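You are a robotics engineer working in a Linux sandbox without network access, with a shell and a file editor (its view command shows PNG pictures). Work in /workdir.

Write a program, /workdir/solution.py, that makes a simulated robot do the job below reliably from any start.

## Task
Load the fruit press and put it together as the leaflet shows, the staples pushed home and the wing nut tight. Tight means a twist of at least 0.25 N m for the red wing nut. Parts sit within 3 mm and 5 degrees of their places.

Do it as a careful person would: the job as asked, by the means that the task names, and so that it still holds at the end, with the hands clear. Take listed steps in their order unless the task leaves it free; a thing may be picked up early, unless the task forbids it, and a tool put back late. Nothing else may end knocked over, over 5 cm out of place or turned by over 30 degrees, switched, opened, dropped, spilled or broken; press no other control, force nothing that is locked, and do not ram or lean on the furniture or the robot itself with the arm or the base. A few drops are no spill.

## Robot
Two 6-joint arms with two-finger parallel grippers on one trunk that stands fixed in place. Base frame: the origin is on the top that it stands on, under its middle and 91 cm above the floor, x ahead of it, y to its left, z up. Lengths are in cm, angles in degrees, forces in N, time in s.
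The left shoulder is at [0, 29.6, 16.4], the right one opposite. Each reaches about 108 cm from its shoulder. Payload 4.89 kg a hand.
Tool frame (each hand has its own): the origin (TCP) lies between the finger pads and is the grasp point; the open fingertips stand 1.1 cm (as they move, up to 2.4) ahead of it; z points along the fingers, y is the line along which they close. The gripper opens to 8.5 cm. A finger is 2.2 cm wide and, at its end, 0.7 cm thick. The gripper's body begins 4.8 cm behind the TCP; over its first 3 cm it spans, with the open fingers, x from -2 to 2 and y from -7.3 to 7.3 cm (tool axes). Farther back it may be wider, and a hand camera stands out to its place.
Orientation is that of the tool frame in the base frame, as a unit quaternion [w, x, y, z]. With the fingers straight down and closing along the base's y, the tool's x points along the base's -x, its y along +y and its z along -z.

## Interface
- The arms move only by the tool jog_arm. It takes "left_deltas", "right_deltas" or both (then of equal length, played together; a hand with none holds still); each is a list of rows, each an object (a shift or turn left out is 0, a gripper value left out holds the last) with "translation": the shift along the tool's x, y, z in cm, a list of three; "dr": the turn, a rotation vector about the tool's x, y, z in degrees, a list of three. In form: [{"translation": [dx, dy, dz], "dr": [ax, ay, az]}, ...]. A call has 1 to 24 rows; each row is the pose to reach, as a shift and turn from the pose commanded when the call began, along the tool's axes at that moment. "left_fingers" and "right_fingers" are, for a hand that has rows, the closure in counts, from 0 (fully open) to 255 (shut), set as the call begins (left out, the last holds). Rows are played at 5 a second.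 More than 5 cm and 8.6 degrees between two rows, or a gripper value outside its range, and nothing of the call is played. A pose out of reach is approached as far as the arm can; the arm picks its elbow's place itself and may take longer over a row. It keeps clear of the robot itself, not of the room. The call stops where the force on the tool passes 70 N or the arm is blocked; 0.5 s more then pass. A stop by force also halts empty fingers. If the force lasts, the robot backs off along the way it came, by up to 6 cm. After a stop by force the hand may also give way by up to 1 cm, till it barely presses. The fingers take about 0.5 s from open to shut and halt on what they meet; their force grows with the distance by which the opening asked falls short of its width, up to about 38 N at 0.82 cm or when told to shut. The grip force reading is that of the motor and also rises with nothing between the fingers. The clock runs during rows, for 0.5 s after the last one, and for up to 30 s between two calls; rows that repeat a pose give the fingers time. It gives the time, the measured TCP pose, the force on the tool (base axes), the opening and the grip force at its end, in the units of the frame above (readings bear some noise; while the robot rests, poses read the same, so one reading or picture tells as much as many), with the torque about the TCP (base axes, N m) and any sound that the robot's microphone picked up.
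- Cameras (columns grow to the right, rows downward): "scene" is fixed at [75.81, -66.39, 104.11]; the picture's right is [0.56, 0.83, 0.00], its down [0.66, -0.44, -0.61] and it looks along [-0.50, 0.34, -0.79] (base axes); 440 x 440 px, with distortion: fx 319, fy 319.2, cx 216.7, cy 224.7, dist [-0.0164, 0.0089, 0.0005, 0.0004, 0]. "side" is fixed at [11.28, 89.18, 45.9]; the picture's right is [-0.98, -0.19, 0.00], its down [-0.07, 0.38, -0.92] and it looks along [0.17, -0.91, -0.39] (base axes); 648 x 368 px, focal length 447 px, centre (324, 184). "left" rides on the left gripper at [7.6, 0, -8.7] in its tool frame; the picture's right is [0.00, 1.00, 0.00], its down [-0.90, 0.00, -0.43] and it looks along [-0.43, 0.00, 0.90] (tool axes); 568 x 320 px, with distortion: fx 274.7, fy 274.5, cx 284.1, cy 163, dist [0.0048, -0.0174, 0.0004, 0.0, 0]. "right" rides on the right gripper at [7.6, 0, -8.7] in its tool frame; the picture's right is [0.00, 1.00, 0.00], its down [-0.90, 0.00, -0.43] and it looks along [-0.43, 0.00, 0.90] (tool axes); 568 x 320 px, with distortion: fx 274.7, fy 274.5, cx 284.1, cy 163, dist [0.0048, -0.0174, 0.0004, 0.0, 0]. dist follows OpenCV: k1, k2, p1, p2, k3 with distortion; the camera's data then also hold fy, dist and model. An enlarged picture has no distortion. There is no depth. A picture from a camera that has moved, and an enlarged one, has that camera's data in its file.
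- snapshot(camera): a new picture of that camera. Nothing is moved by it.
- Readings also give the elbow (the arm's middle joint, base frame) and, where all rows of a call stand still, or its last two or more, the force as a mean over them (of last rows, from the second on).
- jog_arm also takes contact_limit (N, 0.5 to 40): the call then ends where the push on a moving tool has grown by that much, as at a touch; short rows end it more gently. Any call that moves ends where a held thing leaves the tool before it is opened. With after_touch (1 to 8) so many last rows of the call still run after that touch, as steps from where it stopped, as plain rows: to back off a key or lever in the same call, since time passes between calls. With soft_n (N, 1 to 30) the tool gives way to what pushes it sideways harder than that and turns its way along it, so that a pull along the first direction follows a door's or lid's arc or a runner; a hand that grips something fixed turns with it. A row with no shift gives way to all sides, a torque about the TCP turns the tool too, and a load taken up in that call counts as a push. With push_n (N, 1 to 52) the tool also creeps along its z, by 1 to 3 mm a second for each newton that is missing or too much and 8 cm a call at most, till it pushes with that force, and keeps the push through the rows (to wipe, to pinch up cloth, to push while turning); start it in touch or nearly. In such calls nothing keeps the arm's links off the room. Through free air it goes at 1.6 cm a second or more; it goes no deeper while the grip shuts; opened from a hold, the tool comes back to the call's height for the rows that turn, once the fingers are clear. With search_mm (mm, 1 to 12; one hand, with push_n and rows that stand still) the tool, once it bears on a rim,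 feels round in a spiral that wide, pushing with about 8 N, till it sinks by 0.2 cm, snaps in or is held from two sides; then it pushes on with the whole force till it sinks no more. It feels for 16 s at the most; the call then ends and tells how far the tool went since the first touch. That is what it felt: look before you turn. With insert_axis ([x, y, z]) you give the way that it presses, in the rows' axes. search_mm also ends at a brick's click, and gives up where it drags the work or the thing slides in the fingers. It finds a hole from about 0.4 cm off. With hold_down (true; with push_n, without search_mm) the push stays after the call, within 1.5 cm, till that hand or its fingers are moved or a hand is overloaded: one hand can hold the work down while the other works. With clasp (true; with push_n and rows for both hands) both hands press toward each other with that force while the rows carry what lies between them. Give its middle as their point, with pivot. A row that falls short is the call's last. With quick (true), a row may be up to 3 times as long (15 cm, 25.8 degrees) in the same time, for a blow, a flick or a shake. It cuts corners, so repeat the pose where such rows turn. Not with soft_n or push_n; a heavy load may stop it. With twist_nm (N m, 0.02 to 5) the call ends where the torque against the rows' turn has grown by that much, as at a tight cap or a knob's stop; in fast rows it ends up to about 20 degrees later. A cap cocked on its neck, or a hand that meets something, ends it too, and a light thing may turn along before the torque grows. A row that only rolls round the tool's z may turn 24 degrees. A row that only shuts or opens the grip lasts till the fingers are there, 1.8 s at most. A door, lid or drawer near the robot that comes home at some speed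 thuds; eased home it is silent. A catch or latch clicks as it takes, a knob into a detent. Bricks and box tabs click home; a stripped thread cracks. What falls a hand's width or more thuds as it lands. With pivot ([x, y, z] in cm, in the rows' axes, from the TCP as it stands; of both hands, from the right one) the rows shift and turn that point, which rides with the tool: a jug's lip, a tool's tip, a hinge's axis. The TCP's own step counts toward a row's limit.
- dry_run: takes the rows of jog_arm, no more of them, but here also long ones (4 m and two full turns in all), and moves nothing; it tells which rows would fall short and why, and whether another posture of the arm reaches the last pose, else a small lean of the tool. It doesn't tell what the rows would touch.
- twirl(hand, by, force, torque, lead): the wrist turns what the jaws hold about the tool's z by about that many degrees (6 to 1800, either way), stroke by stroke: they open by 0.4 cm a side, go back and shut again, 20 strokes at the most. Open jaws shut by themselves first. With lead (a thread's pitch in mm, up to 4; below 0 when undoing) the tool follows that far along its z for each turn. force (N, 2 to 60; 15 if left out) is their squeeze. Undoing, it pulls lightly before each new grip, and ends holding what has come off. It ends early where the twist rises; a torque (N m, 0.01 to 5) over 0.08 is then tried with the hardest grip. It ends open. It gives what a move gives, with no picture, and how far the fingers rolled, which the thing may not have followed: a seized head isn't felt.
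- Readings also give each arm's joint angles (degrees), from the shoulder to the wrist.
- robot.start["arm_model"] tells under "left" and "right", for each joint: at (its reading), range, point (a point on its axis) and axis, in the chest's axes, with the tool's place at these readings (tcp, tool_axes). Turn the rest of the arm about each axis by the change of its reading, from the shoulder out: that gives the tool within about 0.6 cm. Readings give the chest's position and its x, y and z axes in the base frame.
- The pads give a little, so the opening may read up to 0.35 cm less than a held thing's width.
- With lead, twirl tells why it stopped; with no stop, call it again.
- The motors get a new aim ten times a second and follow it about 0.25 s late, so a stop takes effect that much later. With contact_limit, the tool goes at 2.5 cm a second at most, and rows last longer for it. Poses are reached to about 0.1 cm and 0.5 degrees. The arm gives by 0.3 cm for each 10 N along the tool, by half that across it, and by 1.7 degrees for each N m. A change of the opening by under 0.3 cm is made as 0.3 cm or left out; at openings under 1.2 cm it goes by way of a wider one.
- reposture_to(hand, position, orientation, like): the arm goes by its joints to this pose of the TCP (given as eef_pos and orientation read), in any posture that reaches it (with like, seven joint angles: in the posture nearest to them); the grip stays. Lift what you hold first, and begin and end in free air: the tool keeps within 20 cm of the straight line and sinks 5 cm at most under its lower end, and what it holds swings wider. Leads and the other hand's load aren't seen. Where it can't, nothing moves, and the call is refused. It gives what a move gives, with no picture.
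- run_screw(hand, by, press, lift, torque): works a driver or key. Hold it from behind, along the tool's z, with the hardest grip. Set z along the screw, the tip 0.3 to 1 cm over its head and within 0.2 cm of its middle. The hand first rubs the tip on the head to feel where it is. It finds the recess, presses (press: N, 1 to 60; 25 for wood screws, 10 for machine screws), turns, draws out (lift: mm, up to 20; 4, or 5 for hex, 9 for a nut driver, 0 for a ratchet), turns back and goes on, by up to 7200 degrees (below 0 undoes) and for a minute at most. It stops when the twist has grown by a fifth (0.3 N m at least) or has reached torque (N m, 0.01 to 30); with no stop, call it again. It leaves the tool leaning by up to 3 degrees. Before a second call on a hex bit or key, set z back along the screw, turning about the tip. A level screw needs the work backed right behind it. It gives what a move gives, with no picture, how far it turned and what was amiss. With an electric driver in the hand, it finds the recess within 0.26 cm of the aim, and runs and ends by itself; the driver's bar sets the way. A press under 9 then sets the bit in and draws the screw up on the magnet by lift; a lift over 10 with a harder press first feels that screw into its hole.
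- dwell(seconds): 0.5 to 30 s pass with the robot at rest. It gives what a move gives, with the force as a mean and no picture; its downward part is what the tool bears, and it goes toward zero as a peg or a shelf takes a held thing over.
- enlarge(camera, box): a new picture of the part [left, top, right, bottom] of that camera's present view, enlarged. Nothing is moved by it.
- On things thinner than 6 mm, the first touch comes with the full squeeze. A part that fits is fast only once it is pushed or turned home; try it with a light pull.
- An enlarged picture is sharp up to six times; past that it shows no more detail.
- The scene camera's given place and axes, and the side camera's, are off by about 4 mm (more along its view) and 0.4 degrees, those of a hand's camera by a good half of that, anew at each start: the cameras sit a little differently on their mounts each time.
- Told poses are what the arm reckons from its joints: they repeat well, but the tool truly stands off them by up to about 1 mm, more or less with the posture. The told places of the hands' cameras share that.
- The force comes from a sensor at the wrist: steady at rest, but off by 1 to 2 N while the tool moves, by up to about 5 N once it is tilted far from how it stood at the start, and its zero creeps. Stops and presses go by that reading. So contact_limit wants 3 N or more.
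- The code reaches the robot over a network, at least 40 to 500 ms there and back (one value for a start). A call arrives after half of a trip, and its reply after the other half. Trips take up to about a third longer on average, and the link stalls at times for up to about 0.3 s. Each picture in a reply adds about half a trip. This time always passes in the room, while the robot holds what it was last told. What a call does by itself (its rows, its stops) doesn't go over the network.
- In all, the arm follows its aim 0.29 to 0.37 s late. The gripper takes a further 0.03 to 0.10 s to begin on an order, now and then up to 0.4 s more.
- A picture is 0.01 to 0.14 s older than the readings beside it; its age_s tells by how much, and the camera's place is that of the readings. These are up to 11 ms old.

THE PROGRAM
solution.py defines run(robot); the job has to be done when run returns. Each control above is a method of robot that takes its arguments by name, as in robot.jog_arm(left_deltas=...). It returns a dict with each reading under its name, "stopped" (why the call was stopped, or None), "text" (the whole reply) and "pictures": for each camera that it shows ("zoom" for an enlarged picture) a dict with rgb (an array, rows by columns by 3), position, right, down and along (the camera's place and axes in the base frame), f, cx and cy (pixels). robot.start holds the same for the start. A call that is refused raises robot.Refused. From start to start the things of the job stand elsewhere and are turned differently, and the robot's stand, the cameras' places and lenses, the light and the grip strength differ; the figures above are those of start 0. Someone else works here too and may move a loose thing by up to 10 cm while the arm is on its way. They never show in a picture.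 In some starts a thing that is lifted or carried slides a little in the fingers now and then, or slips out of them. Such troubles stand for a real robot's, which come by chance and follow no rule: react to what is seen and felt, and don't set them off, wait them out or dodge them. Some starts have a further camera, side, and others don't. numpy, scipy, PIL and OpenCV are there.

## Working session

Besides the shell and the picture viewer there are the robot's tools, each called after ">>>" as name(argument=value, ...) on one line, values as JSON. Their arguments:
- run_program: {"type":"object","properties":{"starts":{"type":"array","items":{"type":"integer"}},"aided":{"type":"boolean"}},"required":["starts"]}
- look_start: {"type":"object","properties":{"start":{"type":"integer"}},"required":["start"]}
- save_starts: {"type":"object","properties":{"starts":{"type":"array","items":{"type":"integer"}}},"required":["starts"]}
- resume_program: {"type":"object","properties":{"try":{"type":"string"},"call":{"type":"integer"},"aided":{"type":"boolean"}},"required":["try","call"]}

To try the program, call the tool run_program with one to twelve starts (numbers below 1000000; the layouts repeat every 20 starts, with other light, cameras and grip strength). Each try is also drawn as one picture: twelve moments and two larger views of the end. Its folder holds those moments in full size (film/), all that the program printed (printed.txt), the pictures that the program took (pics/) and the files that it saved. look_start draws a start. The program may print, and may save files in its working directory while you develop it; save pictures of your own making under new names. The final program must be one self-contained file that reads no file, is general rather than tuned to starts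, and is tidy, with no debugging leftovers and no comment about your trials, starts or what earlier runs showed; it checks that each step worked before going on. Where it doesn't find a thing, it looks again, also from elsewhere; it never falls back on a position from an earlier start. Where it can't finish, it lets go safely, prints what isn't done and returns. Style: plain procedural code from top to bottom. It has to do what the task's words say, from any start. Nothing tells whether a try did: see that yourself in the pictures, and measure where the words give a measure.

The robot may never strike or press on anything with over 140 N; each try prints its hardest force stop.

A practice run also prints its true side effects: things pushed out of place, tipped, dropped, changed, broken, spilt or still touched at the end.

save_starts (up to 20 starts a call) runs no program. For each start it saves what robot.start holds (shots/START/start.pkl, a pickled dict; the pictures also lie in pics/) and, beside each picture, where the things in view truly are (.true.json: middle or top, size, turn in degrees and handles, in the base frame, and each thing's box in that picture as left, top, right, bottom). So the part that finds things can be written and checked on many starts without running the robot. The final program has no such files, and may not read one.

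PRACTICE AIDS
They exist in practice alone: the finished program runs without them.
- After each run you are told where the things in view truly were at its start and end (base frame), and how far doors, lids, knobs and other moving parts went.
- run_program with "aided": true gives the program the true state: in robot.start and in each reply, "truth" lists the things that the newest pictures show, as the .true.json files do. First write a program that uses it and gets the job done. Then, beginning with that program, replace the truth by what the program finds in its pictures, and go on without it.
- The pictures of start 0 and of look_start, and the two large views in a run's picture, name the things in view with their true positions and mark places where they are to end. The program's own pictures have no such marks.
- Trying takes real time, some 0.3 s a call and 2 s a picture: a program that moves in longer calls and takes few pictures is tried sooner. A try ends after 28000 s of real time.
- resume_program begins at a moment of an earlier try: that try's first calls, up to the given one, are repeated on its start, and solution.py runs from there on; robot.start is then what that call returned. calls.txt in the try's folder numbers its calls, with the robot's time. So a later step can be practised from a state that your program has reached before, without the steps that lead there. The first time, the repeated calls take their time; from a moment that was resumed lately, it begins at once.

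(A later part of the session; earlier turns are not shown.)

View /workdir/v/a172.png

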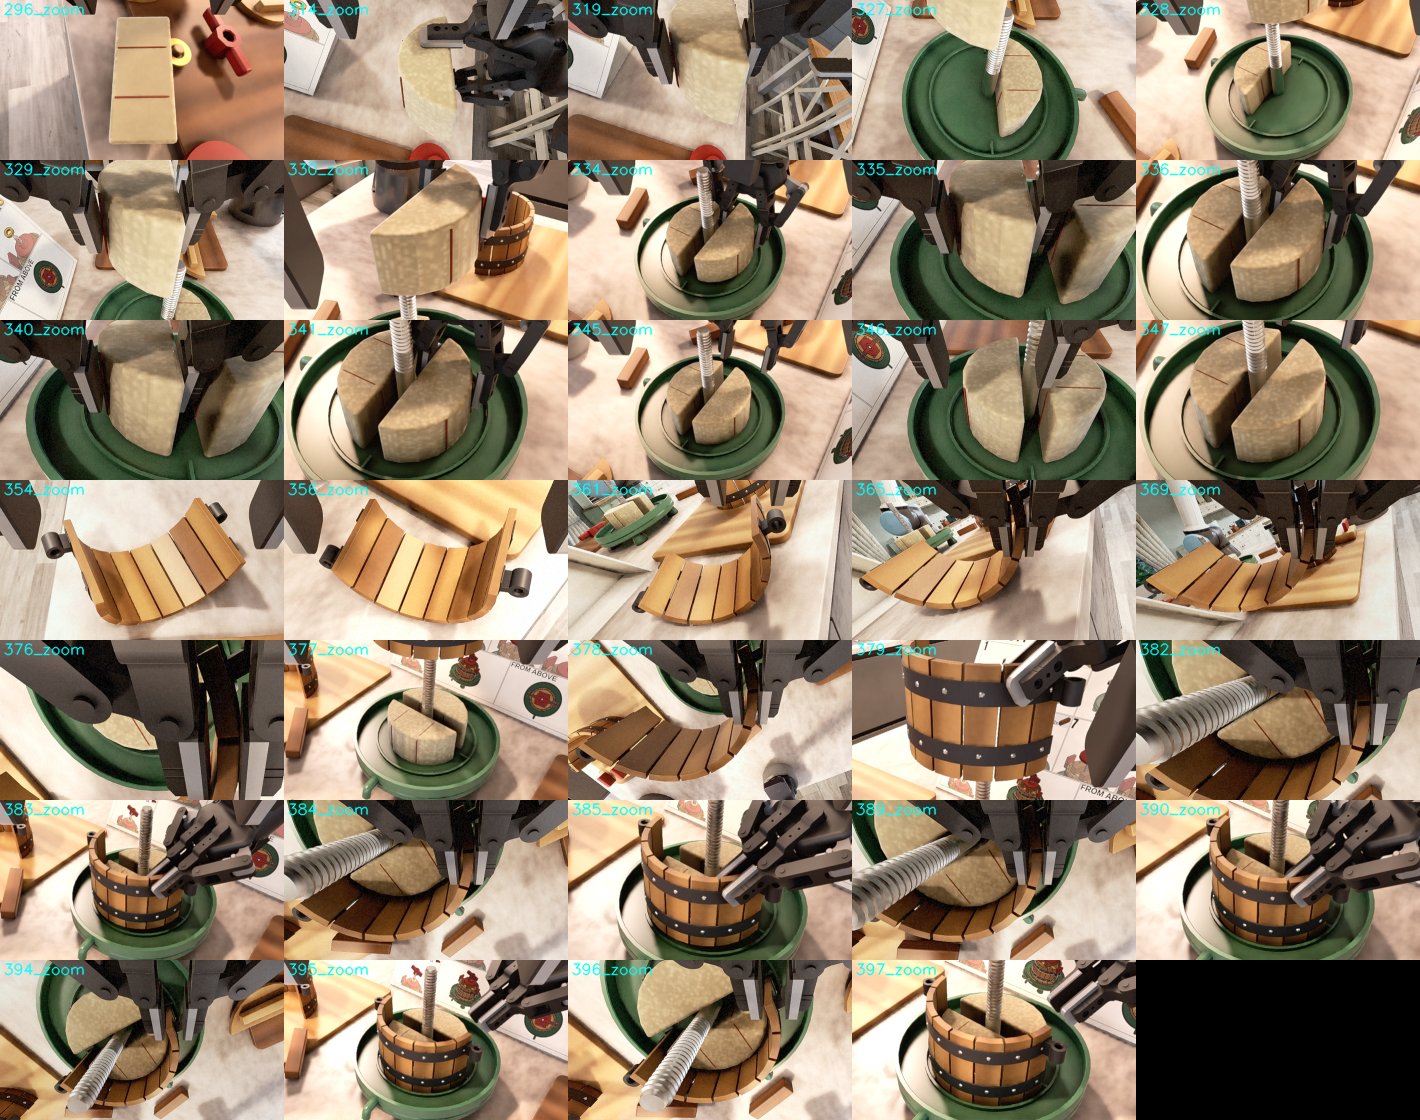

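View /workdir/v/b172.png

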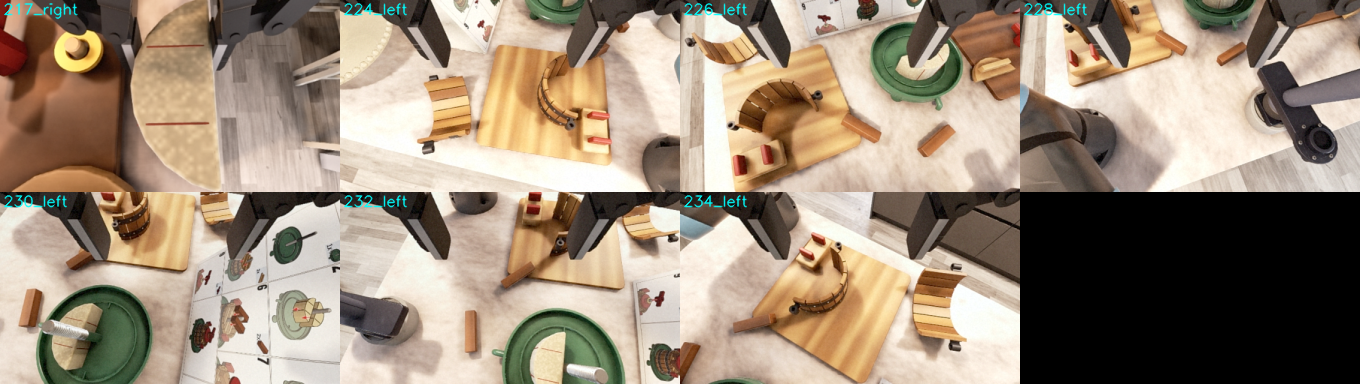

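```bash
cd /workdir; cat src/55_looking.py
```

```text
# ---------------------------------------------------------------- looking

# Where the left camera aims for the survey, and the heading from which it looks; mirrored for the right one.
STATIONS = [(22, 26, -90), (46, 26, -90), (40, 14, -30), (16, 14, -30), (46, 20, 90), (22, 20, 90), (34, 40, 110), (34, 32, 150)]

# Changes of pose after which a kind looks much the same, though it isn't.
TWINS = {'half': [flip @ turn(z=21.75 * staves) for flip in (turn(), shift(z=WALL_TOP) @ turn(y=180)) for staves in (0, 1, -1, 2, -2)][1:],
         'block': [turned_about(turn(), (0, 0, 1.2), (0, 90, 0))]}
FIXED = np.full(6, 0.001)
FAIR, GOOD = 0.42, 0.6


def begin(robot):
    for record in (READING, THINGS, HELD, FALLEN, TROUBLES):
        record.clear()
    noted(robot.start)
    READING.update(lens={}, tried=[], barred=[], upset=False)
    for hand in SIDE:
        shot, MOUNT[hand] = robot.start['pictures'][hand], np.eye(4)
        READING['lens'][hand] = {'f': shot['f'], 'centre': np.array([shot['cx'], shot['cy']]), 'size': np.array(shot['rgb'].shape[1::-1])}
        SHOULDER[hand] = np.array(robot.start['arm_model'][hand]['point'][0]) + READING['chest position']


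def shape_of(name):
    return SHAPES[THINGS[name]['kind']]


def middle_of(name):
    return moved(THINGS[name]['pose'], shape_of(name)['middle'])


def points_of(name):
    return moved(THINGS[name]['pose'], shape_of(name)['edges'][:, :3])


def solids_but(name):
    """The solids that may hide a thing."""
    return solids_of([(shape, pose) for shape, pose in obstacles(name) if shape is not COLLAR and shape is not BEYOND])


def aimed(point, distance, yaw, lean):
    """The tool pose whose camera sees the point from a distance, looking towards yaw and leaning from the vertical."""
    tool = turn(z=yaw) @ turn(y=33 - lean) @ DOWN
    sight = (turn(z=yaw) @ turn(y=-lean))[:3, :3] @ (0, 0, -distance)
    return shift(*point - sight - (tool @ CAMERA)[:3, 3]) @ tool


def robot_solids(hand, joints):
    """The solids of the robot that may come before this hand's camera."""
    other, cube = OTHER[hand], solid(arc(1.05, count=8), -0.9, 0.9)
    balls = np.vstack([*arm_balls(hand, joints)[:2], *arm_balls(other, joints_now(other))])
    arms = [np.c_[cube[:, :3], cube[:, 3] * ball[3] - cube[:, :3] @ ball[:3]] for ball in balls]
    return arms + solids_of([(gripper_shape(gap_now(other)), tool_pose(other))])


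def blockers_now(hand):
    return robot_solids(hand, joints_now(hand)) + solids_of([(gripper_shape(gap_now(hand)), tool_pose(hand))])[:-1]


def wide_picture(robot, hand):
    """The whole view of a hand's camera, with a mask of where the robot is out of the way."""
    view = view_of(robot.snapshot(camera=hand)['pictures'][hand], hand, blockers_now(hand))
    camera, size = camera_of(view), view['rgb'].shape[1::-1]
    pixels = np.dstack(np.meshgrid(*[np.arange(4, count, 8) for count in size]))
    rays = np.dstack([(pixels - view['centre']) / view['f'], np.ones(pixels.shape[:2])]).reshape(-1, 3) @ camera[:3, :3].T
    ends = camera[:3, 3] + rays * (camera[2, 3] / np.maximum(-rays[:, 2:], 0.2))
    free = ~hidden(ends, camera[:3, 3], view['blockers'] + POLE['solids']).reshape(pixels.shape[:2])
    view['free'] = cv2.erode(cv2.resize(free.astype(np.float32), size), np.ones((7, 7)))
    return view


def picture(robot, hand, points, margin=1.5):
    """A view from the hand's camera, enlarged to the points with a margin (cm) around them."""
    lens = READING['lens'][hand]
    local = moved(inv(tool_pose(hand) @ CAMERA @ MOUNT[hand]), points)
    depth = np.maximum(local[:, 2:], 3)
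    pixels, spare = local[:, :2] / depth * lens['f'] + lens['centre'], margin * lens['f'] / np.median(depth)
    low, high = np.clip(pixels.min(0) - spare, 0, lens['size']), np.clip(pixels.max(0) + spare, 0, lens['size'])
    size = lens['size'] * np.clip(((high - low) / lens['size']).max(), 1 / 6, 1)
    corner = np.clip((low + high - size) / 2, 0, lens['size'] - size)
    if size[0] > 0.92 * lens['size'][0]:
        return wide_picture(robot, hand)
    box = np.r_[corner, corner + size].round().astype(int).tolist()
    return view_of(robot.enlarge(camera=hand, box=box)['pictures']['zoom'], hand, blockers_now(hand))


def viewpoints(hand, middle, distance, eyes, lean):
    """The tool poses from which a hand's camera sees a point, with their joints and merits, the best first."""
    options = []
    for yaw in range(-180, 180, 20):
        for steeper, farther in ((0, 0), (12, 0), (24, 0), (0, 8), (16, 8)):
            tool = aimed(middle, distance + farther, yaw, lean - steeper)
            joints, eye = joints_for(hand, tool), (tool @ CAMERA)[:3, 3]
            if allowed(joints, 5):
                apart = 1.3 * min([0.9] + [norm(np.cross(unit(eye - middle), unit(other - middle))) for other in eyes])
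                options.append((apart - steeper / 120 - farther / 60 - np.abs(joints - joints_now(hand)).max() / 900, tool, joints))
    return sorted(options, key=lambda option: -option[0])


def take_viewpoint(robot, hand, points, distance, eyes=(), lean=35, hiding=(), keep_from=()):
    """Takes the hand's camera to where it sees the points, from another side than the given eyes; tells whether it could.

    hiding are solids that shouldn't come between; keep_from are joint angles that the other arm is yet to take.
    """
    things, some = kept_clear(), points[::len(points) // 20 + 1]
    options = viewpoints(hand, (points.min(0) + points.max(0)) / 2, distance, eyes, lean)
    for _ in range(3):
        best = None
        for merit, tool, joints in options:
            if best and merit < best[0]:
                break
            if room_at(hand, joints, OPEN, things) > 2 and all(body_room(hand, joints, OPEN, other) > 2 for other in keep_from):
                merit -= 1.5 * hidden(some, (tool @ CAMERA)[:3, 3], list(hiding) + robot_solids(hand, joints)).mean()
                if (not best or merit > best[0]) and route(hand, tool, OPEN):
                    best = merit, tool
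        if not best or arrives(robot, hand, best[1], OPEN):
            return bool(best)
        options = [option for option in options if norm((option[1] - best[1])[:3, 3]) > 12]
    return False


def views_around(robot, hand, name, count, distance):
    views = []
    while len(views) < count and take_viewpoint(robot, hand, points_of(name), distance, [camera_of(view)[:3, 3] for view in views],
                                                hiding=solids_but(name)):
        views.append(picture(robot, hand, points_of(name)))
    return views


def set_pan(pose):
    """Notes where the pan stands, and with it all that is on it."""
    for thing in THINGS.values():
        if 'seat' in thing:
            thing['pose'] = pose @ inv(THINGS['pan']['pose']) @ thing['pose']
    THINGS['pan']['pose'] = pose


def best_fit(name, views, starts, slack=LOOSE, spans=SPANS, axes=np.eye(3), shape=None, doubt=1.02):
    """The fit from the first starting pose, unless one from another is better by the factor of doubt."""
    blockers = solids_but(name)
    fits = [fitted(shape or shape_of(name), pose, views, blockers, slack, spans, axes) for pose in starts]
    return max(fits, key=lambda fit: fit[1] * (doubt if fit is fits[0] else 1))


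def searched_fit(name, views, start):
    """The best fit from around the starting pose; where that is poor, from many others farther off."""
    dice, middle, twins = np.random.default_rng(0), shape_of(name)['middle'], TWINS.get(THINGS[name]['kind'], [])
    pose, score = best_fit(name, views, [start] + [turned_about(start, moved(start, middle), (*xy, 0)) for xy in arc(9, count=4)])
    for spread in (0.3, 0.6, 1.0, 1.5):
        others = [shift(*dice.normal(size=3) * 1.2 * spread) @ turned_about(pose, moved(pose, middle), dice.normal(size=3) * 12 * spread)
                  for pose in ([pose] * 6 if spread < 0.5 else [start, pose] * 10)]
        pose, score = best_fit(name, views, [pose] + others)
        if twins and 'felt' not in THINGS[name]:
            pose, score = best_fit(name, views, [pose] + [pose @ twin for twin in twins])
        if score > GOOD:
            break
    return pose, score


def colour_match(volume, kind, pose):
    i, j, layer = cells_of(volume, upper_edges(SHAPES[kind], pose, 40)[1]).T
    return volume['cues'][layer, colour_cue(kind), i, j].mean() / 255


def stands_free(kind, pose):
    """Whether a thing could lie so: on the table or on another thing, and in none."""
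    others = [(shape_of(name), thing['pose']) for name, thing in THINGS.items() if (kind, thing['kind']) != ('staple', 'holder')]
    others, points = others + [(POLE, np.eye(4))], moved(pose, SHAPES[kind]['edges'][:, :3])
    lowest, gap = points[:, 2].min(), distance_between(SHAPES[kind], pose, others)
    parts = solids_of([(shape, place) for shape, place in others if shape is not SHAPES['board']])
    buried = np.any([depth_outside(planes, points) < -0.15 for planes in parts], 0).mean()
    apart = all(norm((moved(pose, SHAPES[kind]['middle']) - middle_of(name)) * (1, 1, 2)) > 0.5 * SHAPES[kind]['reach'] + 1
                for name, thing in THINGS.items() if thing['kind'] == kind)
    return apart and buried < 0.1 and lowest > -0.6 and gap > -0.5 and (lowest < 2.7 or gap < 0.6)


def blank_out(volume, name):
    """Takes the cues that a thing accounts for out of the volume."""
    cells, kind, mask = cells_of(volume, points_of(name)), THINGS[name]['kind'], np.zeros(volume['cues'].shape[2:], np.uint8)
    if kind in ('board', 'half'):
        mask[cells[:, 0], cells[:, 1]] = 1
        mask = cv2.dilate(mask, np.ones((3, 3)))
    else:
        cv2.fillConvexPoly(mask, cv2.convexHull(np.int32(cells[:, 1::-1])), 1)
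    volume['cues'][:cells[:, 2].max() + 2, :BINS + 1, mask > 0] //= 2 if kind == 'board' else 8


def press_volume(views):
    """The cue volume over the pan, without the edges of what is known there, and the heights at which a thing may lie there."""
    volume = cue_volume(views, THINGS['pan']['pose'][:3, 3] + (-13, -13, FLOOR), (26, 26, 19))
    parts = [points_of(name) for name, thing in THINGS.items() if 'seat' in thing]
    i, j, layer = cells_of(volume, np.vstack([points_of('pan'), *parts])).T
    volume['cues'][layer, :BINS + 1, i, j] //= 4
    return volume, list(np.arange(FLOOR, max([PAN_RIM] + [points[:, 2].max() for points in parts]) + 0.6, 1.2))


def matches_in(volume, views, kind, groups):
    """For each group of starting poses, the best fit of a kind to the views, with its score; edges that the press has anyway don't count."""
    shape, blockers, slack, fits = SHAPES[kind], solids_but(None), LOOSE if kind in TASK else LEVEL, []
    known = np.vstack([points_of(name) for name, thing in THINGS.items() if name == 'pan' or 'seat' in thing])
    for group in groups:
        near = [view for view in views if in_picture(view, projected(view, moved(group[0], shape['middle']))[0], -4 * shape['reach'])]
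        for spans in ((0.8, 0.5, 0.35), (0.5, 0.35, 0.3)):
            pose, score = max((fitted(shape, pose, near, blockers, slack, spans) for pose in group), key=lambda fit: fit[1])
            group = [pose] + [pose @ twin for twin in TWINS.get(kind, []) if score > 0.14]
        overturned = kind in ('moon', 'plate', 'nut') and tilt_of(pose) > 90
        own = (norm(upper_edges(shape, pose, 40)[0][:, None, :3] - known, axis=2).min(1) > 0.6).mean()
        fits.append((score * own * (0.3 + 0.7 * colour_match(volume, kind, pose)) * (0.85 if overturned else 1), pose))
    return fits


def locate(volume, views, kind, former, effort):
    """Adds to the known things those of this kind that the views show; former are the poses at which they were last seen.

    With effort, it also looks for those that lie in unusual ways; where one has fallen, also on the press.
    """
    names = [name for name in ([kind] if KINDS[kind][0] == 1 else [kind + ' 1', kind + ' 2']) if name not in THINGS]
    rests = KINDS[kind][4][:4 if effort else 2 if kind == 'half' else 1] if names else []
    count = (10 if kind in ('half', 'block', 'staple') else 5) + 3 * effort
    groups = [group for rest in rests for group in likely_poses(volume, kind, count, rest)]
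    fits = matches_in(volume, views, kind, groups + [[pose] for pose in former])
    if rests and kind in FALLEN:
        above, floors = press_volume(views)
        fits += matches_in(above, views, kind, [group for rest in rests for group in likely_poses(above, kind, count, rest, floors)])
    for score, pose in sorted(fits, key=lambda fit: -fit[0]):
        if names and score > 0.12 and stands_free(kind, pose):
            THINGS[names[0]] = {'kind': kind, 'pose': pose, 'score': score}
            if over_press(names[0]) and middle_of(names[0])[2] > FLOOR:
                THINGS[names[0]]['seat'] = None
            blank_out(volume, names.pop(0))


def leaflet_in(views):
    """The pose of the leaflet, which stands somewhere behind the press."""
    behind, blockers, views = shift(*THINGS['pan']['pose'][:3, 3]), solids_but(None), [{**view, 'slopes': {}} for view in views]
    fits = [fitted(SHAPES['leaflet'], behind @ shift(x, y) @ turn(z=-90), views, blockers, LEVEL, (2.2, 2.2, 2.2, 0.8, 0.7, 0.5, 0.5, 0.4))
            for x in range(20, 42, 3) for y in range(-12, 13, 2)]
    return max(fits, key=lambda fit: fit[1])[0]


def pan_in(views):
    """The pan's pose from wide views: first its rim, then the way that its spout points."""
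    shape = SHAPES['pan']
    rough = [fitted(shape, group[0], views, slack=LEVEL) for group in likely_poses(cue_volume(views), 'pan', 3, turn())]
    pose = max(rough, key=lambda fit: fit[1])[0]
    edges = shape['edges']
    spout = {**shape, 'edges': edges[edges[:, 1] < -11]}
    pose = max((pose @ turn(z=yaw) for yaw in range(0, 360, 2)), key=lambda pose: fitted(spout, pose, views, (), FIXED, (0.35,))[1])
    pose, score = fitted(shape, pose, views, solids_but('pan'), LEVEL)
    if score < 0.1:
        raise Trouble('the pan is not to be seen')
    return pose


def sweep(robot, offset):
    """Wide views of the whole table from both hands, which keep well above whatever may be on it; after a fall, also of the press."""
    views, eyes = [], []
    for hand in sorted(SIDE, key=lambda hand: -tool_pose(hand)[2, 3]) if THINGS else []:
        park(robot, hand)
    THINGS['unseen'] = {'kind': 'unseen', 'pose': np.eye(4)}
    try:
        for hand in SIDE:
            park(robot, OTHER[hand])
            for x, y, yaw in STATIONS:
                poses = route(hand, aimed(np.array([x, -SIDE[hand] * y, 0]), 44, -SIDE[hand] * (yaw - offset), 30), OPEN)
                if poses:
                    play(robot, hand, poses + poses[-1:] * 2, OPEN)
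                    views.append(wide_picture(robot, hand))
            for _ in range(4 if FALLEN else 0):
                if take_viewpoint(robot, hand, points_of('pan') + (0, 0, 3), 36, eyes, 30):
                    views.append(wide_picture(robot, hand))
                    eyes.append(camera_of(views[-1])[:3, 3])
    finally:
        del THINGS['unseen']
    return views


def calibrate(robot, views):
    """Fits the mounts of both cameras, and the pan's pose, to views of the pan from all round."""
    close = []
    for hand in ('right', 'left'):
        park(robot, OTHER[hand])
        close += views_around(robot, hand, 'pan', 5, 32)
    for _ in range(2):
        set_pan(fitted(SHAPES['pan'], THINGS['pan']['pose'], views + close, solids_but('pan'), LEVEL, calibrate=True)[0])


def take_stock(views, effort=0):
    """Finds in wide views all that isn't on the press; with more effort also what lies in unusual ways."""
    former = [THINGS.pop(name) for name, thing in list(THINGS.items()) if name != 'pan' and not {'seat', 'lasting'} & set(thing)]
    THINGS['leaflet'] = {'kind': 'leaflet', 'pose': leaflet_in(views)}
    volume = cue_volume(views)
    blank_out(volume, 'pan')
    blank_out(volume, 'leaflet')
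    for kind in list(KINDS)[1:]:
        locate(volume, views, kind, [thing['pose'] for thing in former if thing['kind'] == kind], effort)
    for name, thing in list(THINGS.items()):
        if thing['kind'] == 'staple' and 'seat' not in thing and tilt_of(thing['pose']) < 20:
            THINGS['holder of ' + name] = {'kind': 'holder', 'pose': thing['pose']}


def survey(robot, round_number):
    """Looks over the whole table, each round from a little elsewhere; twice if something is missing."""
    for number in (round_number, round_number + 1):
        views = sweep(robot, (0, 15, -12)[number % 3])
        pose = pan_in(views)
        if 'calibrated' not in READING or norm((pose - THINGS['pan']['pose'])[:2, 3]) > 0.5:
            THINGS.setdefault('pan', {'kind': 'pan', 'pose': pose})
            set_pan(fitted(SHAPES['pan'], pose, views, slack=LEVEL, calibrate='calibrated' not in READING)[0])
            take_stock(views)
            calibrate(robot, views)
            READING['calibrated'] = True
        take_stock(views, min(number, 5))
        kinds = [thing['kind'] for thing in THINGS.values()]
        if all(kinds.count(kind) == KINDS[kind][0] for kind in TASK):
            return


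def examine(robot, name):
    """Measures a thing's pose from close by; gives the views."""
    thing, views = THINGS[name], []
    for hand in sorted(SIDE, key=lambda hand: abs(norm(middle_of(name)[:2] - SHOULDER[hand][:2]) - 36)):
        if len(views) < 2:
            park(robot, OTHER[hand])
            views += views_around(robot, hand, name, 2 - len(views), 28)
    pose, score = searched_fit(name, views, thing['pose'])
    if score < FAIR or moved(pose, shape_of(name)['edges'][:, :3])[:, 2].min() < -0.7:
        if 'seat' in thing:
            del thing['seat']
            FALLEN.add(thing['kind'])
        raise Trouble('the %s is not where it was seen' % name)
    thing['pose'], thing['score'] = pose, score
    if THINGS.pop('holder of ' + name, None):
        THINGS['holder at %.0f, %.0f' % tuple(pose[:2, 3])] = {'kind': 'holder', 'pose': pose, 'lasting': True}
    return views
```

```bash
cd /workdir && sed -n 12,371p src/60_planning.py
```

```text
    'half': ([turn(z=yaw) @ shift(z=FLOOR) for yaw in (0, 180)], 1.2),
    'staple': ([shift(x, 0, FLOOR + LUG_TOP - PIN_LENGTH) for x in (LUG_X, -LUG_X)], 2.9),
    'moon': ([turn(z=yaw) @ shift(z=9.2) for yaw in (0, 180)], 4.6),
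    'block': ([shift(x, 0, 12.0) for x in (2.33, -2.33)], 1.2),
    'plate': ([shift(z=14.4)], 5.3),
    'washer': ([shift(z=16.8)], 2.9),
    'nut': ([shift(z=17.2)], 2.5),
}


def pinches(point, closing, pointing, width, tilts, cost=0.0, bite=0.0):
    """Grasps whose fingertips reach as far as the point, tilted about a line along which they close, that bite behind it."""
    grasps, closing, pointing = [], np.array(closing, float), np.array(pointing, float)
    for tilt in sorted({sign * tilt for tilt in tilts for sign in (1, -1)}):
        along = moved(turn(*tilt * closing), pointing)
        tip = point - 1.1 * abs(np.sin(np.radians(tilt))) * pointing + bite * (along - (along @ pointing) * pointing)
        for across in (closing, -closing):
            grasps.append({'pose': frame(np.c_[np.cross(across, along), across, along], tip - fingertip(width) * along),
                           'width': width, 'cost': cost + abs(tilt) / 150})
    return grasps


def grasps_of(kind):
    """The grasps by which a kind is brought to its seat, and those by which it is picked up where it lies otherwise."""
    x_axis, y_axis, z_axis = np.eye(3)
    grasps = []
    if kind == 'bag':
        for x in (0, 1.9, -1.9, 2.2, -2.2):
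            far = np.sqrt(5.72 ** 2 - max(abs(x) - 1.1, 0) ** 2)
            grasps += pinches((x, (far + 1.02) / 2, 1.6), y_axis, -z_axis, far - 1.02, (0, 15, 20, 25, 30, 45), abs(x) / 10)
        for x in (0, 2.0, -2.0):
            grasps += pinches((x, 3.6, 2.6), z_axis, y_axis, 5.2, (0, 35), 0.2) + pinches((x, 2.6, 2.6), z_axis, -y_axis, 5.2, (0, 35), 0.2)
    if kind == 'half':
        for angle in np.linspace(13.9, 166.1, 8):
            outward, cost = moved(turn(z=angle), x_axis), abs(angle - 90) / 120
            grasps += pinches(6.5 * outward + (0, 0, 5.9), outward, -z_axis, 0.8, (0, 20, 25, 30, 35, 45, 55, 65), cost, 1.3)
            grasps += pinches(6.5 * outward + (0, 0, 2.6), outward, z_axis, 0.8, (0, 30, 55), cost + 0.3, 1.3)
    if kind == 'staple':
        grasps += pinches((0, 0, 3.55), x_axis, -z_axis, 1.0, (0, 15, 25, 35, 45), 0, 0.5)
        grasps += pinches((0, 0, 2.9), y_axis, -z_axis, 3.6, (0, 20, 45), 0.9)
        grasps += pinches((0, 0, 3.9), x_axis, z_axis, 1.0, (0, 25), 1.2)
        for side in (1, -1):
            for depth, cost in ((0.38, 1.0), (0.05, 2.0)):
                grasps += pinches((depth * side, 0, 3.0), y_axis, side * x_axis, 3.6, (0, 30, 45), cost)
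            for height, width, cost in ((3.6, 1.0, 1.2), (2.4, 1.0, 1.6), (0.8, 0.6, 2.0)):
                grasps += pinches((0, -0.4 * side, height), x_axis, side * y_axis, width, (0, 15, 30, 45), cost)
    if kind == 'moon':
        for x in np.arange(-2, 2.1, 0.5):
            grasps += pinches((x, 3.17, 1.42), y_axis, -z_axis, 1.35, (0, 20, 25, 30, 35, 40), abs(x) / 20)
        grasps += pinches((0, 3.45, 0.25), y_axis, -z_axis, 5.1, (0, 30), 0.3) + pinches((0, 3.45, 0.8), y_axis, z_axis, 5.1, (0, 20), 0.3)
        grasps += pinches((0, 3.17, 1.42), x_axis, -z_axis, 8.04, (0, 20, 35, 45), 0.3)
        for x in (0, 2.3, -2.3):
            grasps += pinches((x, 4.15, 0.6), z_axis, -y_axis, 1.17, (0, 20), 0.3) + pinches((1.5 * x, 2.2, 0.6), z_axis, y_axis, 1.17, (0, 20), 0.3)
        for side in (1, -1):
            grasps += pinches((3.6 * side, 2.8, 0.6), z_axis, -side * x_axis, 1.17, (0, 40, 55), 0.4)
    if kind == 'block':
        for roll, width, height in ((0, 2.2, 2.4), (90, 2.4, 2.2), (180, 2.2, 2.4), (270, 2.4, 2.2)):
            closing, pointing = moved(turn(y=roll), [x_axis, -z_axis])
            for y in (0, 2.3, -2.3, 2.8, -2.8):
                grasps += pinches((0, y, 1.2) + (height / 2 - 0.35) * pointing, closing, pointing, width, (0, 10, 20, 45), abs(y) / 20)
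                grasps += pinches((0, y, 1.2) - 0.25 * pointing, closing, pointing, width, (0, 20, 35), 0.7 + abs(y) / 10)
    for yaw in range(0, 360, 20) if kind in ('plate', 'washer') else []:
        outward, closing = moved(turn(z=yaw), [x_axis, y_axis])
        if kind == 'plate':
            grasps += pinches(2.6 * outward + (0, 0, 0.4), z_axis, -outward, 0.8, (0,), 0.3)
            grasps += pinches(2.8 * outward + (0, 0, 1.3), closing, z_axis, 7.95, (0,), 0.3)
        if kind == 'plate' and yaw < 180:
            grasps += pinches((0, 0, 1.0), closing, -z_axis, 3.4, (0, 20, 35))
        if kind == 'washer' and yaw < 180:
            grasps += pinches((0, 0, -0.3), closing, -z_axis, 3.6, (0, 20, 35)) + pinches((0, 0, 0.1), closing, -z_axis, 3.6, (0,), 0.8)
    for side in (1, -1) if kind == 'nut' else []:
        flats = moved(turn(z=22.5 * side), y_axis)
        grasps += pinches((0, 0, 0.8), flats, -z_axis, 3.33, (0, 25, 40))
        grasps += pinches((3.8 * side, 0, 2.7), y_axis, z_axis, 1.4, (0, 30), 0.3)
        for pointing in (y_axis, -y_axis):
            grasps += pinches((3.8 * side, 0, 2.1) + 0.6 * pointing, z_axis, pointing, 1.78, (0, 30, 50), 0.3)
    return grasps


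def likes_of(kind):
    """The changes of pose that leave a kind looking and fitting the same."""
    middle = SHAPES[kind]['middle']
    yaws = {'staple': 180, 'block': 180, 'plate': 30, 'washer': 30, 'nut': 30}.get(kind, 360)
    flips = (0, 180) if kind in ('bag', 'block', 'washer') else (0,)
    return [turn(z=yaw) @ turned_about(np.eye(4), middle, (0, flip, 0)) for yaw in range(0, 360, yaws) for flip in flips]


def way_in(tool):
    """The poses from which the tool comes in to a grasp: high up, and a little way back along the fingers."""
    back = tool @ shift(z=-6)
    return shift(z=max(0, 13.5 - back[2, 3])) @ back, back


def lifted(pose, kind, height):
    """The pose of a thing when it is raised until its lowest point is at least at that height."""
    return shift(z=max(2.0, height - moved(pose, SHAPES[kind]['edges'][:, :3])[:, 2].min())) @ pose


def way_up(kind, pose, slant):
    """The poses through which a thing is lifted: out from under an arm's collar, a little straight up, then up and so far aside from that arm."""
    offsets = np.vstack([(moved(pose, SHAPES[kind]['edges'][:, :3]) - point) * (1, 1, 0) for point in SHOULDER.values()])
    away = offsets[norm(offsets, axis=1).argmin()]
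    out = max(COLLAR_RADIUS + 0.8 - norm(away), 0)
    free = shift(*out * unit(away) + (0, 0, 0.2 + 0.4 * out)) @ pose
    return [free, shift(z=2) @ free] + line(shift(z=2) @ free, shift(*slant * unit(away)) @ lifted(free, kind, 11), 3.5)


def entry(kind, tool):
    """The poses, from its seat, by which a part comes in when the tool holds it so: tight fits go in tipped, one side first."""
    if kind == 'half':
        tipped = turned_about(np.eye(4), (0, WALL_OUTER, 0), (-5.5, 0, 0))
        return [shift(0, -0.15, 1.2) @ tipped, shift(0, -0.15, 0.1) @ tipped, shift(0, 0.25, 0.1) @ tipped, shift(0, 0.25, 0.15)]
    if kind == 'moon':
        side = -np.sign(tool[0, 2])
        return [shift(x * side, -0.04, z) @ turn(y=12 * side) for x, z in ((-0.35, 5.1), (-0.35, 3.8), (-0.05, 3.2), (0.03, 1.6))] + [shift(z=1.2)]
    return []


def release_gap(grasp):
    return grasp['width'] + 0.6


def openings(name, pose, grasps, things, spares=(1.8, 1.0)):
    """The grasps that have room among these things, each with its opening (so much over its width) and merit."""
    kind, found = THINGS[name]['kind'], []
    for grasp in grasps:
        tool = pose @ grasp['pose']
        for spare in spares if hand_room(tool, grasp['width'], things) > 0.05 else []:
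            room = min(hand_room(tool, grasp['width'] + spare, things + [(SHAPES[kind], pose)]) + 0.05,
                       hand_room(tool @ shift(z=-2), grasp['width'] + spare, things) - 0.05)
            if room > 0.15:
                merit = min(room, 0.5) + spare / 4 - grasp['cost'] - 0.3 * READING['tried'].count((kind, grasp['number']))
                found.append({**grasp, 'opening': min(grasp['width'] + spare, OPEN), 'merit': merit})
                break
    return sorted(found, key=lambda grasp: -grasp['merit'])


def takeable(name, pose):
    """The grasps from above that have room, on the press also just barely; there are none for a thing that lies partly under the pan."""
    pan = [(SHAPES['pan'], THINGS['pan']['pose'])]
    from_above = [grasp for grasp in GRASPS[THINGS[name]['kind']] if (pose @ grasp['pose'])[2, 2] < -0.35]
    if 'seat' in THINGS[name]:
        return openings(name, pose, from_above, obstacles(name), (1.8, 1.0, 0.6))
    if min(distance_between(shape_of(name), shift(z=rise) @ pose, pan) for rise in (1, 2, 3, 4)) < -0.25:
        return []
    return openings(name, pose, from_above, obstacles(name))


def placings(name, grasps, goals):
    """The pairs of grasp and goal that leave the gripper room to let go, with their merits, the best first."""
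    things, options = obstacles(name), []
    for goal in goals:
        steepest = -0.99 if THINGS[name]['kind'] == 'nut' and goal[2, 3] > FLOOR else -0.35
        for grasp in grasps:
            tool = goal @ grasp['pose']
            room = hand_room(tool, release_gap(grasp), things) if tool[2, 2] < steepest else -1
            if room > 0.05:
                options.append((grasp['merit'] + 1.5 * min(room, 0.5) + 0.5 * min(room, 1.1), grasp, goal))
    return sorted(options, key=lambda option: -option[0])


def reach_room(hand, tools, gap, things, parkings=PARKINGS, load=None):
    """The parking of the other arm that leaves this one room at all these tool poses, and that room."""
    ways, best = [joints_for(hand, tool) for tool in tools], (None, -9.0)
    for parking in parkings if all(map(allowed, ways)) else []:
        room = min(arm_room(hand, joints, gap, things, parked_joints(parking), load) for joints in ways)
        if room > best[1] + 0.3:
            best = parking, room
        if room > 1.5:
            break
    return best


def plan_taking(name, pose, hand, grasp):
    """How this hand takes a thing by a grasp and lifts it, and how much room the arm has for that."""
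    kind, tool, things = THINGS[name]['kind'], pose @ grasp['pose'], obstacles(name)
    load, best = (SHAPES[kind], inv(grasp['pose'])), (0, -9.0)
    parking, room = reach_room(hand, [tool, *way_in(tool)], grasp['opening'], things)
    for slant in (0, 4, 8) if room > 0.4 and (hand, grasp['number']) not in READING['barred'] else ():
        tools = [step @ grasp['pose'] for step in way_up(kind, pose, slant)[2:]]
        if not slant or min(hand_room(tool, grasp['width'], things, load) for tool in tools) > 0.6:
            lift = reach_room(hand, tools, grasp['width'], things, (parking,), load)[1]
            best = (slant, lift) if lift > best[1] + 0.2 else best
        if best[1] > 1.8 or pose[2, 3] > FLOOR:
            break
    return {'hand': hand, 'grasp': grasp, 'parking': parking, 'slant': best[0], 'room': min(room, best[1])}


def room_to_place(name, goal, hand, grasp, parkings=PARKINGS):
    kind, tool = THINGS[name]['kind'], goal @ grasp['pose']
    tools = [tool, way_in(tool)[0], lifted(goal, kind, HOVER if goal[2, 3] >= FLOOR - 0.1 else 11) @ grasp['pose']]
    tools += [goal @ step @ grasp['pose'] for step in entry(kind, grasp['pose'])[-2:-1]]
    return reach_room(hand, tools, release_gap(grasp), obstacles(name), parkings)


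def plan_move(name, pose, grasps, goals):
    """The best way to bring a thing from its pose to one of the goals by one of the grasps, or None."""
    takings, best = {}, None
    for merit, grasp, goal in placings(name, grasps, goals):
        if best and merit < best['merit'] + 0.02:
            break
        for hand in SIDE:
            if (hand, grasp['number']) not in takings:
                takings[hand, grasp['number']] = plan_taking(name, pose, hand, grasp)
            move = takings[hand, grasp['number']]
            room = move['room'] > 0.4 and min(move['room'], room_to_place(name, goal, hand, grasp, (move['parking'],))[1])
            crossings = int(SIDE[hand] * (pose @ grasp['pose'])[1, 3] > 10) + int(SIDE[hand] * (goal @ grasp['pose'])[1, 2] < -0.2)
            total = merit - 0.4 * max(2 - room, 0) - 0.1 * crossings
            if room > 0.4 and (not best or total > best['merit']):
                best = {**move, 'goal': goal, 'merit': total}
    return best


def meeting_pose(name, hand, giving, taking, waiting):
    """A pose in mid-air at which this hand can hold a thing by one grasp while the other hand comes to take it by another, or None."""
    dice, things, taker, best = np.random.default_rng(0), kept_clear(name), OTHER[hand], (None, 1.0)
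    for axes in Rotation.random(1500, dice).as_matrix():
        pose = frame(axes, dice.uniform((28, -30, 22), (52, 30, 42))) @ shift(*-shape_of(name)['middle'])
        tools = [pose @ grasp['pose'] @ shift(z=-back) for back in (0, PASSING) for grasp in (giving, taking)]
        if max(tools[0][2, 2], tools[1][2, 2]) > 0.25 or not allowed(joints_for(hand, tools[0]), 12):
            continue
        ways = [joints_for(which, tool) for which, tool in zip((hand, taker) * 2, tools)]
        if all(allowed(joints, 12) for joints in ways):
            room = min(arm_room(taker, ways[3], taking['opening'], things, ways[0], other_gap=giving['width']),
                       arm_room(hand, ways[2], release_gap(giving), things, ways[1], other_gap=taking['width']),
                       arm_room(hand, ways[0], giving['width'], things, parked_joints(waiting)),
                       hand_room(tools[0], OPEN, things, (shape_of(name), inv(giving['pose']))), hand_room(tools[3], OPEN, things))
            meet = min(body_room(taker, ways[1], taking['opening'], ways[0], giving['width']),
                       body_room(hand, ways[0], release_gap(giving), ways[1], taking['width']))
            merit = room + 0.1 * min(norm(pose[:2, 3] - THINGS['pan']['pose'][:2, 3]), 20) - pose[2, 3] / 50
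            if meet > 0.3 and room > 1.5 and merit > best[1]:
                best = pose, merit
    return best[0]


def plan_passing(name, hand, giving, goals, waiting):
    """How the other hand, parked at waiting, can take a thing from this one in mid-air so that it reaches one of the goals; or None."""
    afloat, misses = shift(z=100), set()
    giver = [(gripper_shape(giving['width']), afloat @ giving['pose'])]
    grasps = [grasp for grasp in GRASPS[THINGS[name]['kind']] if any((goal @ grasp['pose'])[2, 2] < -0.35 for goal in goals)]
    for _, grasp, goal in placings(name, openings(name, afloat, grasps, giver), goals):
        pairs = [(giving['pose'] @ shift(z=-max(back, 0)), grasp['pose'] @ shift(z=min(back, 0))) for back in (0, 2, -2, 5, -5)]
        leaving, coming = gripper_shape(release_gap(giving)), gripper_shape(grasp['opening'])
        if grasp['number'] in misses or any(distance_between(leaving, first, [(coming, second)]) < 0.5 for first, second in pairs):
            continue
        parking, room = room_to_place(name, goal, OTHER[hand], grasp)
        meeting = meeting_pose(name, hand, giving, grasp, waiting) if room > 0.4 else None
        if meeting is not None:
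            return {'hand': OTHER[hand], 'grasp': grasp, 'goal': goal, 'parking': parking, 'meeting': meeting}
        misses |= {grasp['number']} if room > 0.4 else set()
        if len(misses) > 5:
            break
    return None


def plan_handover(name, grasps, goals):
    """A move that only picks a thing up, by a grasp from which the other hand can take it on to one of the goals; or None."""
    for grasp in grasps:
        for hand in SIDE:
            move = plan_taking(name, THINGS[name]['pose'], hand, grasp)
            if move['room'] > 0.4 and plan_passing(name, hand, grasp, goals, move['parking']):
                return {**move, 'goal': None}
    return None


def free_spots(name):
    """Places on the table and the boards where there is room for a thing, the roomiest first."""
    boards = [thing['pose'] for thing in THINGS.values() if thing['kind'] == 'board']
    others = np.vstack([points_of(other) for other, thing in THINGS.items() if other != name and thing['kind'] != 'board'])
    radius, spots = {'half': 7.5, 'bag': 6.0, 'moon': 6.0}.get(THINGS[name]['kind'], 4.5), []
    for x in np.arange(18, 54, 2.0):
        for y in np.arange(-44, 45, 2.0):
            inset = max([-depth_outside(SHAPES['board']['solids'][0][:-2], moved(inv(board), (x, y, 0))) for board in boards] + [-99])
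            room = min(norm(others[:, :2] - (x, y), axis=1).min(), norm(THINGS['pan']['pose'][:2, 3] - (x, y)) - PAN_RADIUS,
                       *[norm(SHOULDER[hand][:2] - (x, y)) - 18 for hand in SIDE])
            if abs(inset) > radius and room > radius + 1:
                spots.append((min(room, radius + 6) - 0.02 * norm(middle_of(name)[:2] - (x, y)), (x, y, BOARD_TOP * (inset > 0))))
    chosen = []
    for _, spot in sorted(spots, reverse=True):
        if all(norm(np.subtract(spot, other)) > 7 for other in chosen):
            chosen.append(spot)
    return chosen[:5]


def standing(name, rests=()):
    """For each free spot and each way in which a thing may be left lying there, its poses."""
    shape, kind = shape_of(name), THINGS[name]['kind']
    usual = [turn(y=90), turn(y=-90)] if kind == 'staple' else [turn(), turn(y=180)] if kind in ('bag', 'block') else [turn()]
    for spot in free_spots(name):
        for rest in rests or usual:
            pose = rest @ shift(*-shape['middle'])
            pose = shift(z=-moved(pose, shape['edges'][:, :3])[:, 2].min()) @ pose
            poses = [shift(*spot) @ turn(z=yaw) @ pose for yaw in range(0, 360, 30)]
            yield [pose for pose in poses if distance_between(shape, shift(z=0.6) @ pose, obstacles(name)) > 0.5]


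def plan_detour(name, grasps, goals):
    """A move that leaves a thing where it can be taken anew in a way that reaches one of the goals, or None."""
    for poses in standing(name) if THINGS[name]['kind'] not in ('staple', 'washer') else []:
        for _ in range(3):
            move = plan_move(name, THINGS[name]['pose'], grasps, poses)
            if move is None:
                break
            if plan_move(name, move['goal'], takeable(name, move['goal']), goals):
                return {**move, 'detour': True}
            poses = [pose for pose in poses if pose is not move['goal']]
    return None


def plan_clearing(name, grasps):
    """A move that only takes a thing to a free spot, to lie there in a usual way or else as it does now; or None."""
    for poses in [*standing(name), *standing(name, [frame(THINGS[name]['pose'][:3, :3])])]:
        move = plan_move(name, THINGS[name]['pose'], grasps, poses)
        if move:
            return {**move, 'detour': True}
    return None


def plan(name, grasps, goals, by_detour):
    """The most direct move towards one of the goals; failing that, or with no goals, one to open ground."""
    move = goals and (plan_move(name, THINGS[name]['pose'], grasps, goals) or by_detour and plan_detour(name, grasps, goals)
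                      or plan_handover(name, grasps, goals))
    return move or by_detour and plan_clearing(name, grasps)


def openness(name, pose):
    """How far a thing at this pose keeps from the other things, the arms' feet and the ends of the work space."""
    middle = moved(pose, shape_of(name)['middle'])[:2]
    others = [(shape, place) for shape, place in obstacles(name) if shape is not SHAPES['board']]
    return min(distance_between(shape_of(name), pose, others, 8), middle[0] - 12, 50 - abs(middle[1]),
               *[norm(middle - point[:2]) - 18 for point in SHOULDER.values()])


def pressing_tools(name, way):
    """Tool poses at which the shut fingers rest on a thing that is to be drawn this way: on its middle, or else on its leading side."""
    thing, lowest = [(shape_of(name), THINGS[name]['pose'])], points_of(name)[:, 2].min()
    for lean, spin in [(0, 0)] + [(lean, spin) for lean in (25, 45) for spin in (0, 180, 90)]:
        for ahead, heading in [(ahead, heading) for ahead in (0, 1.5, 3) for heading in range(0, 360, 45)]:
            point = middle_of(name)[:2] + ahead * unit(way[:2, 3])
            tool = shift(*point, lowest) @ turn(z=heading) @ turn(y=lean) @ turn(z=spin) @ DOWN @ shift(z=-fingertip(0))
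            rise = next(rise for rise in np.arange(0, 20, 0.2) if distance_between(gripper_shape(0), shift(z=rise) @ tool, thing) > 0)
            if rise and distance_between(gripper_shape(0), shift(z=rise - 0.4) @ tool, thing) < -0.25:
                yield shift(z=rise) @ tool


def plan_dragging(name):
    """Ways to draw a thing into the open with fingers that press on it: the hand, the other's parking, the tool's pose and the shift."""
    pose, things = THINGS[name]['pose'], obstacles(name)
    ways = [shift(*xy) for length in (4, 8) for xy in arc(length, count=16)]
    ways = [way for way in ways if openness(name, way @ pose) > openness(name, pose) + 0.5]
    for way in sorted(ways, key=lambda way: -openness(name, way @ pose))[:12]:
        gaps = [distance_between(shape_of(name), shift(z=0.2) @ step, things) for step in [pose] + line(pose, way @ pose, 1.0)]
        for tool in pressing_tools(name, way) if min(gaps) > min(gaps[0] - 0.1, -0.1) else []:
            for hand in SIDE if min(hand_room(step, 0, things) for step in [tool] + line(tool, way @ tool, 2.0)) > 0.3 else []:
                parking, room = reach_room(hand, [tool, way_in(tool)[0], way @ tool, way_in(way @ tool)[0]], 0, things)
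                if room > 0.8:
                    yield hand, parking, tool, way


GRASPS = {kind: [{**grasp, 'number': number} for number, grasp in enumerate(grasps_of(kind))] for kind in TASK}
```

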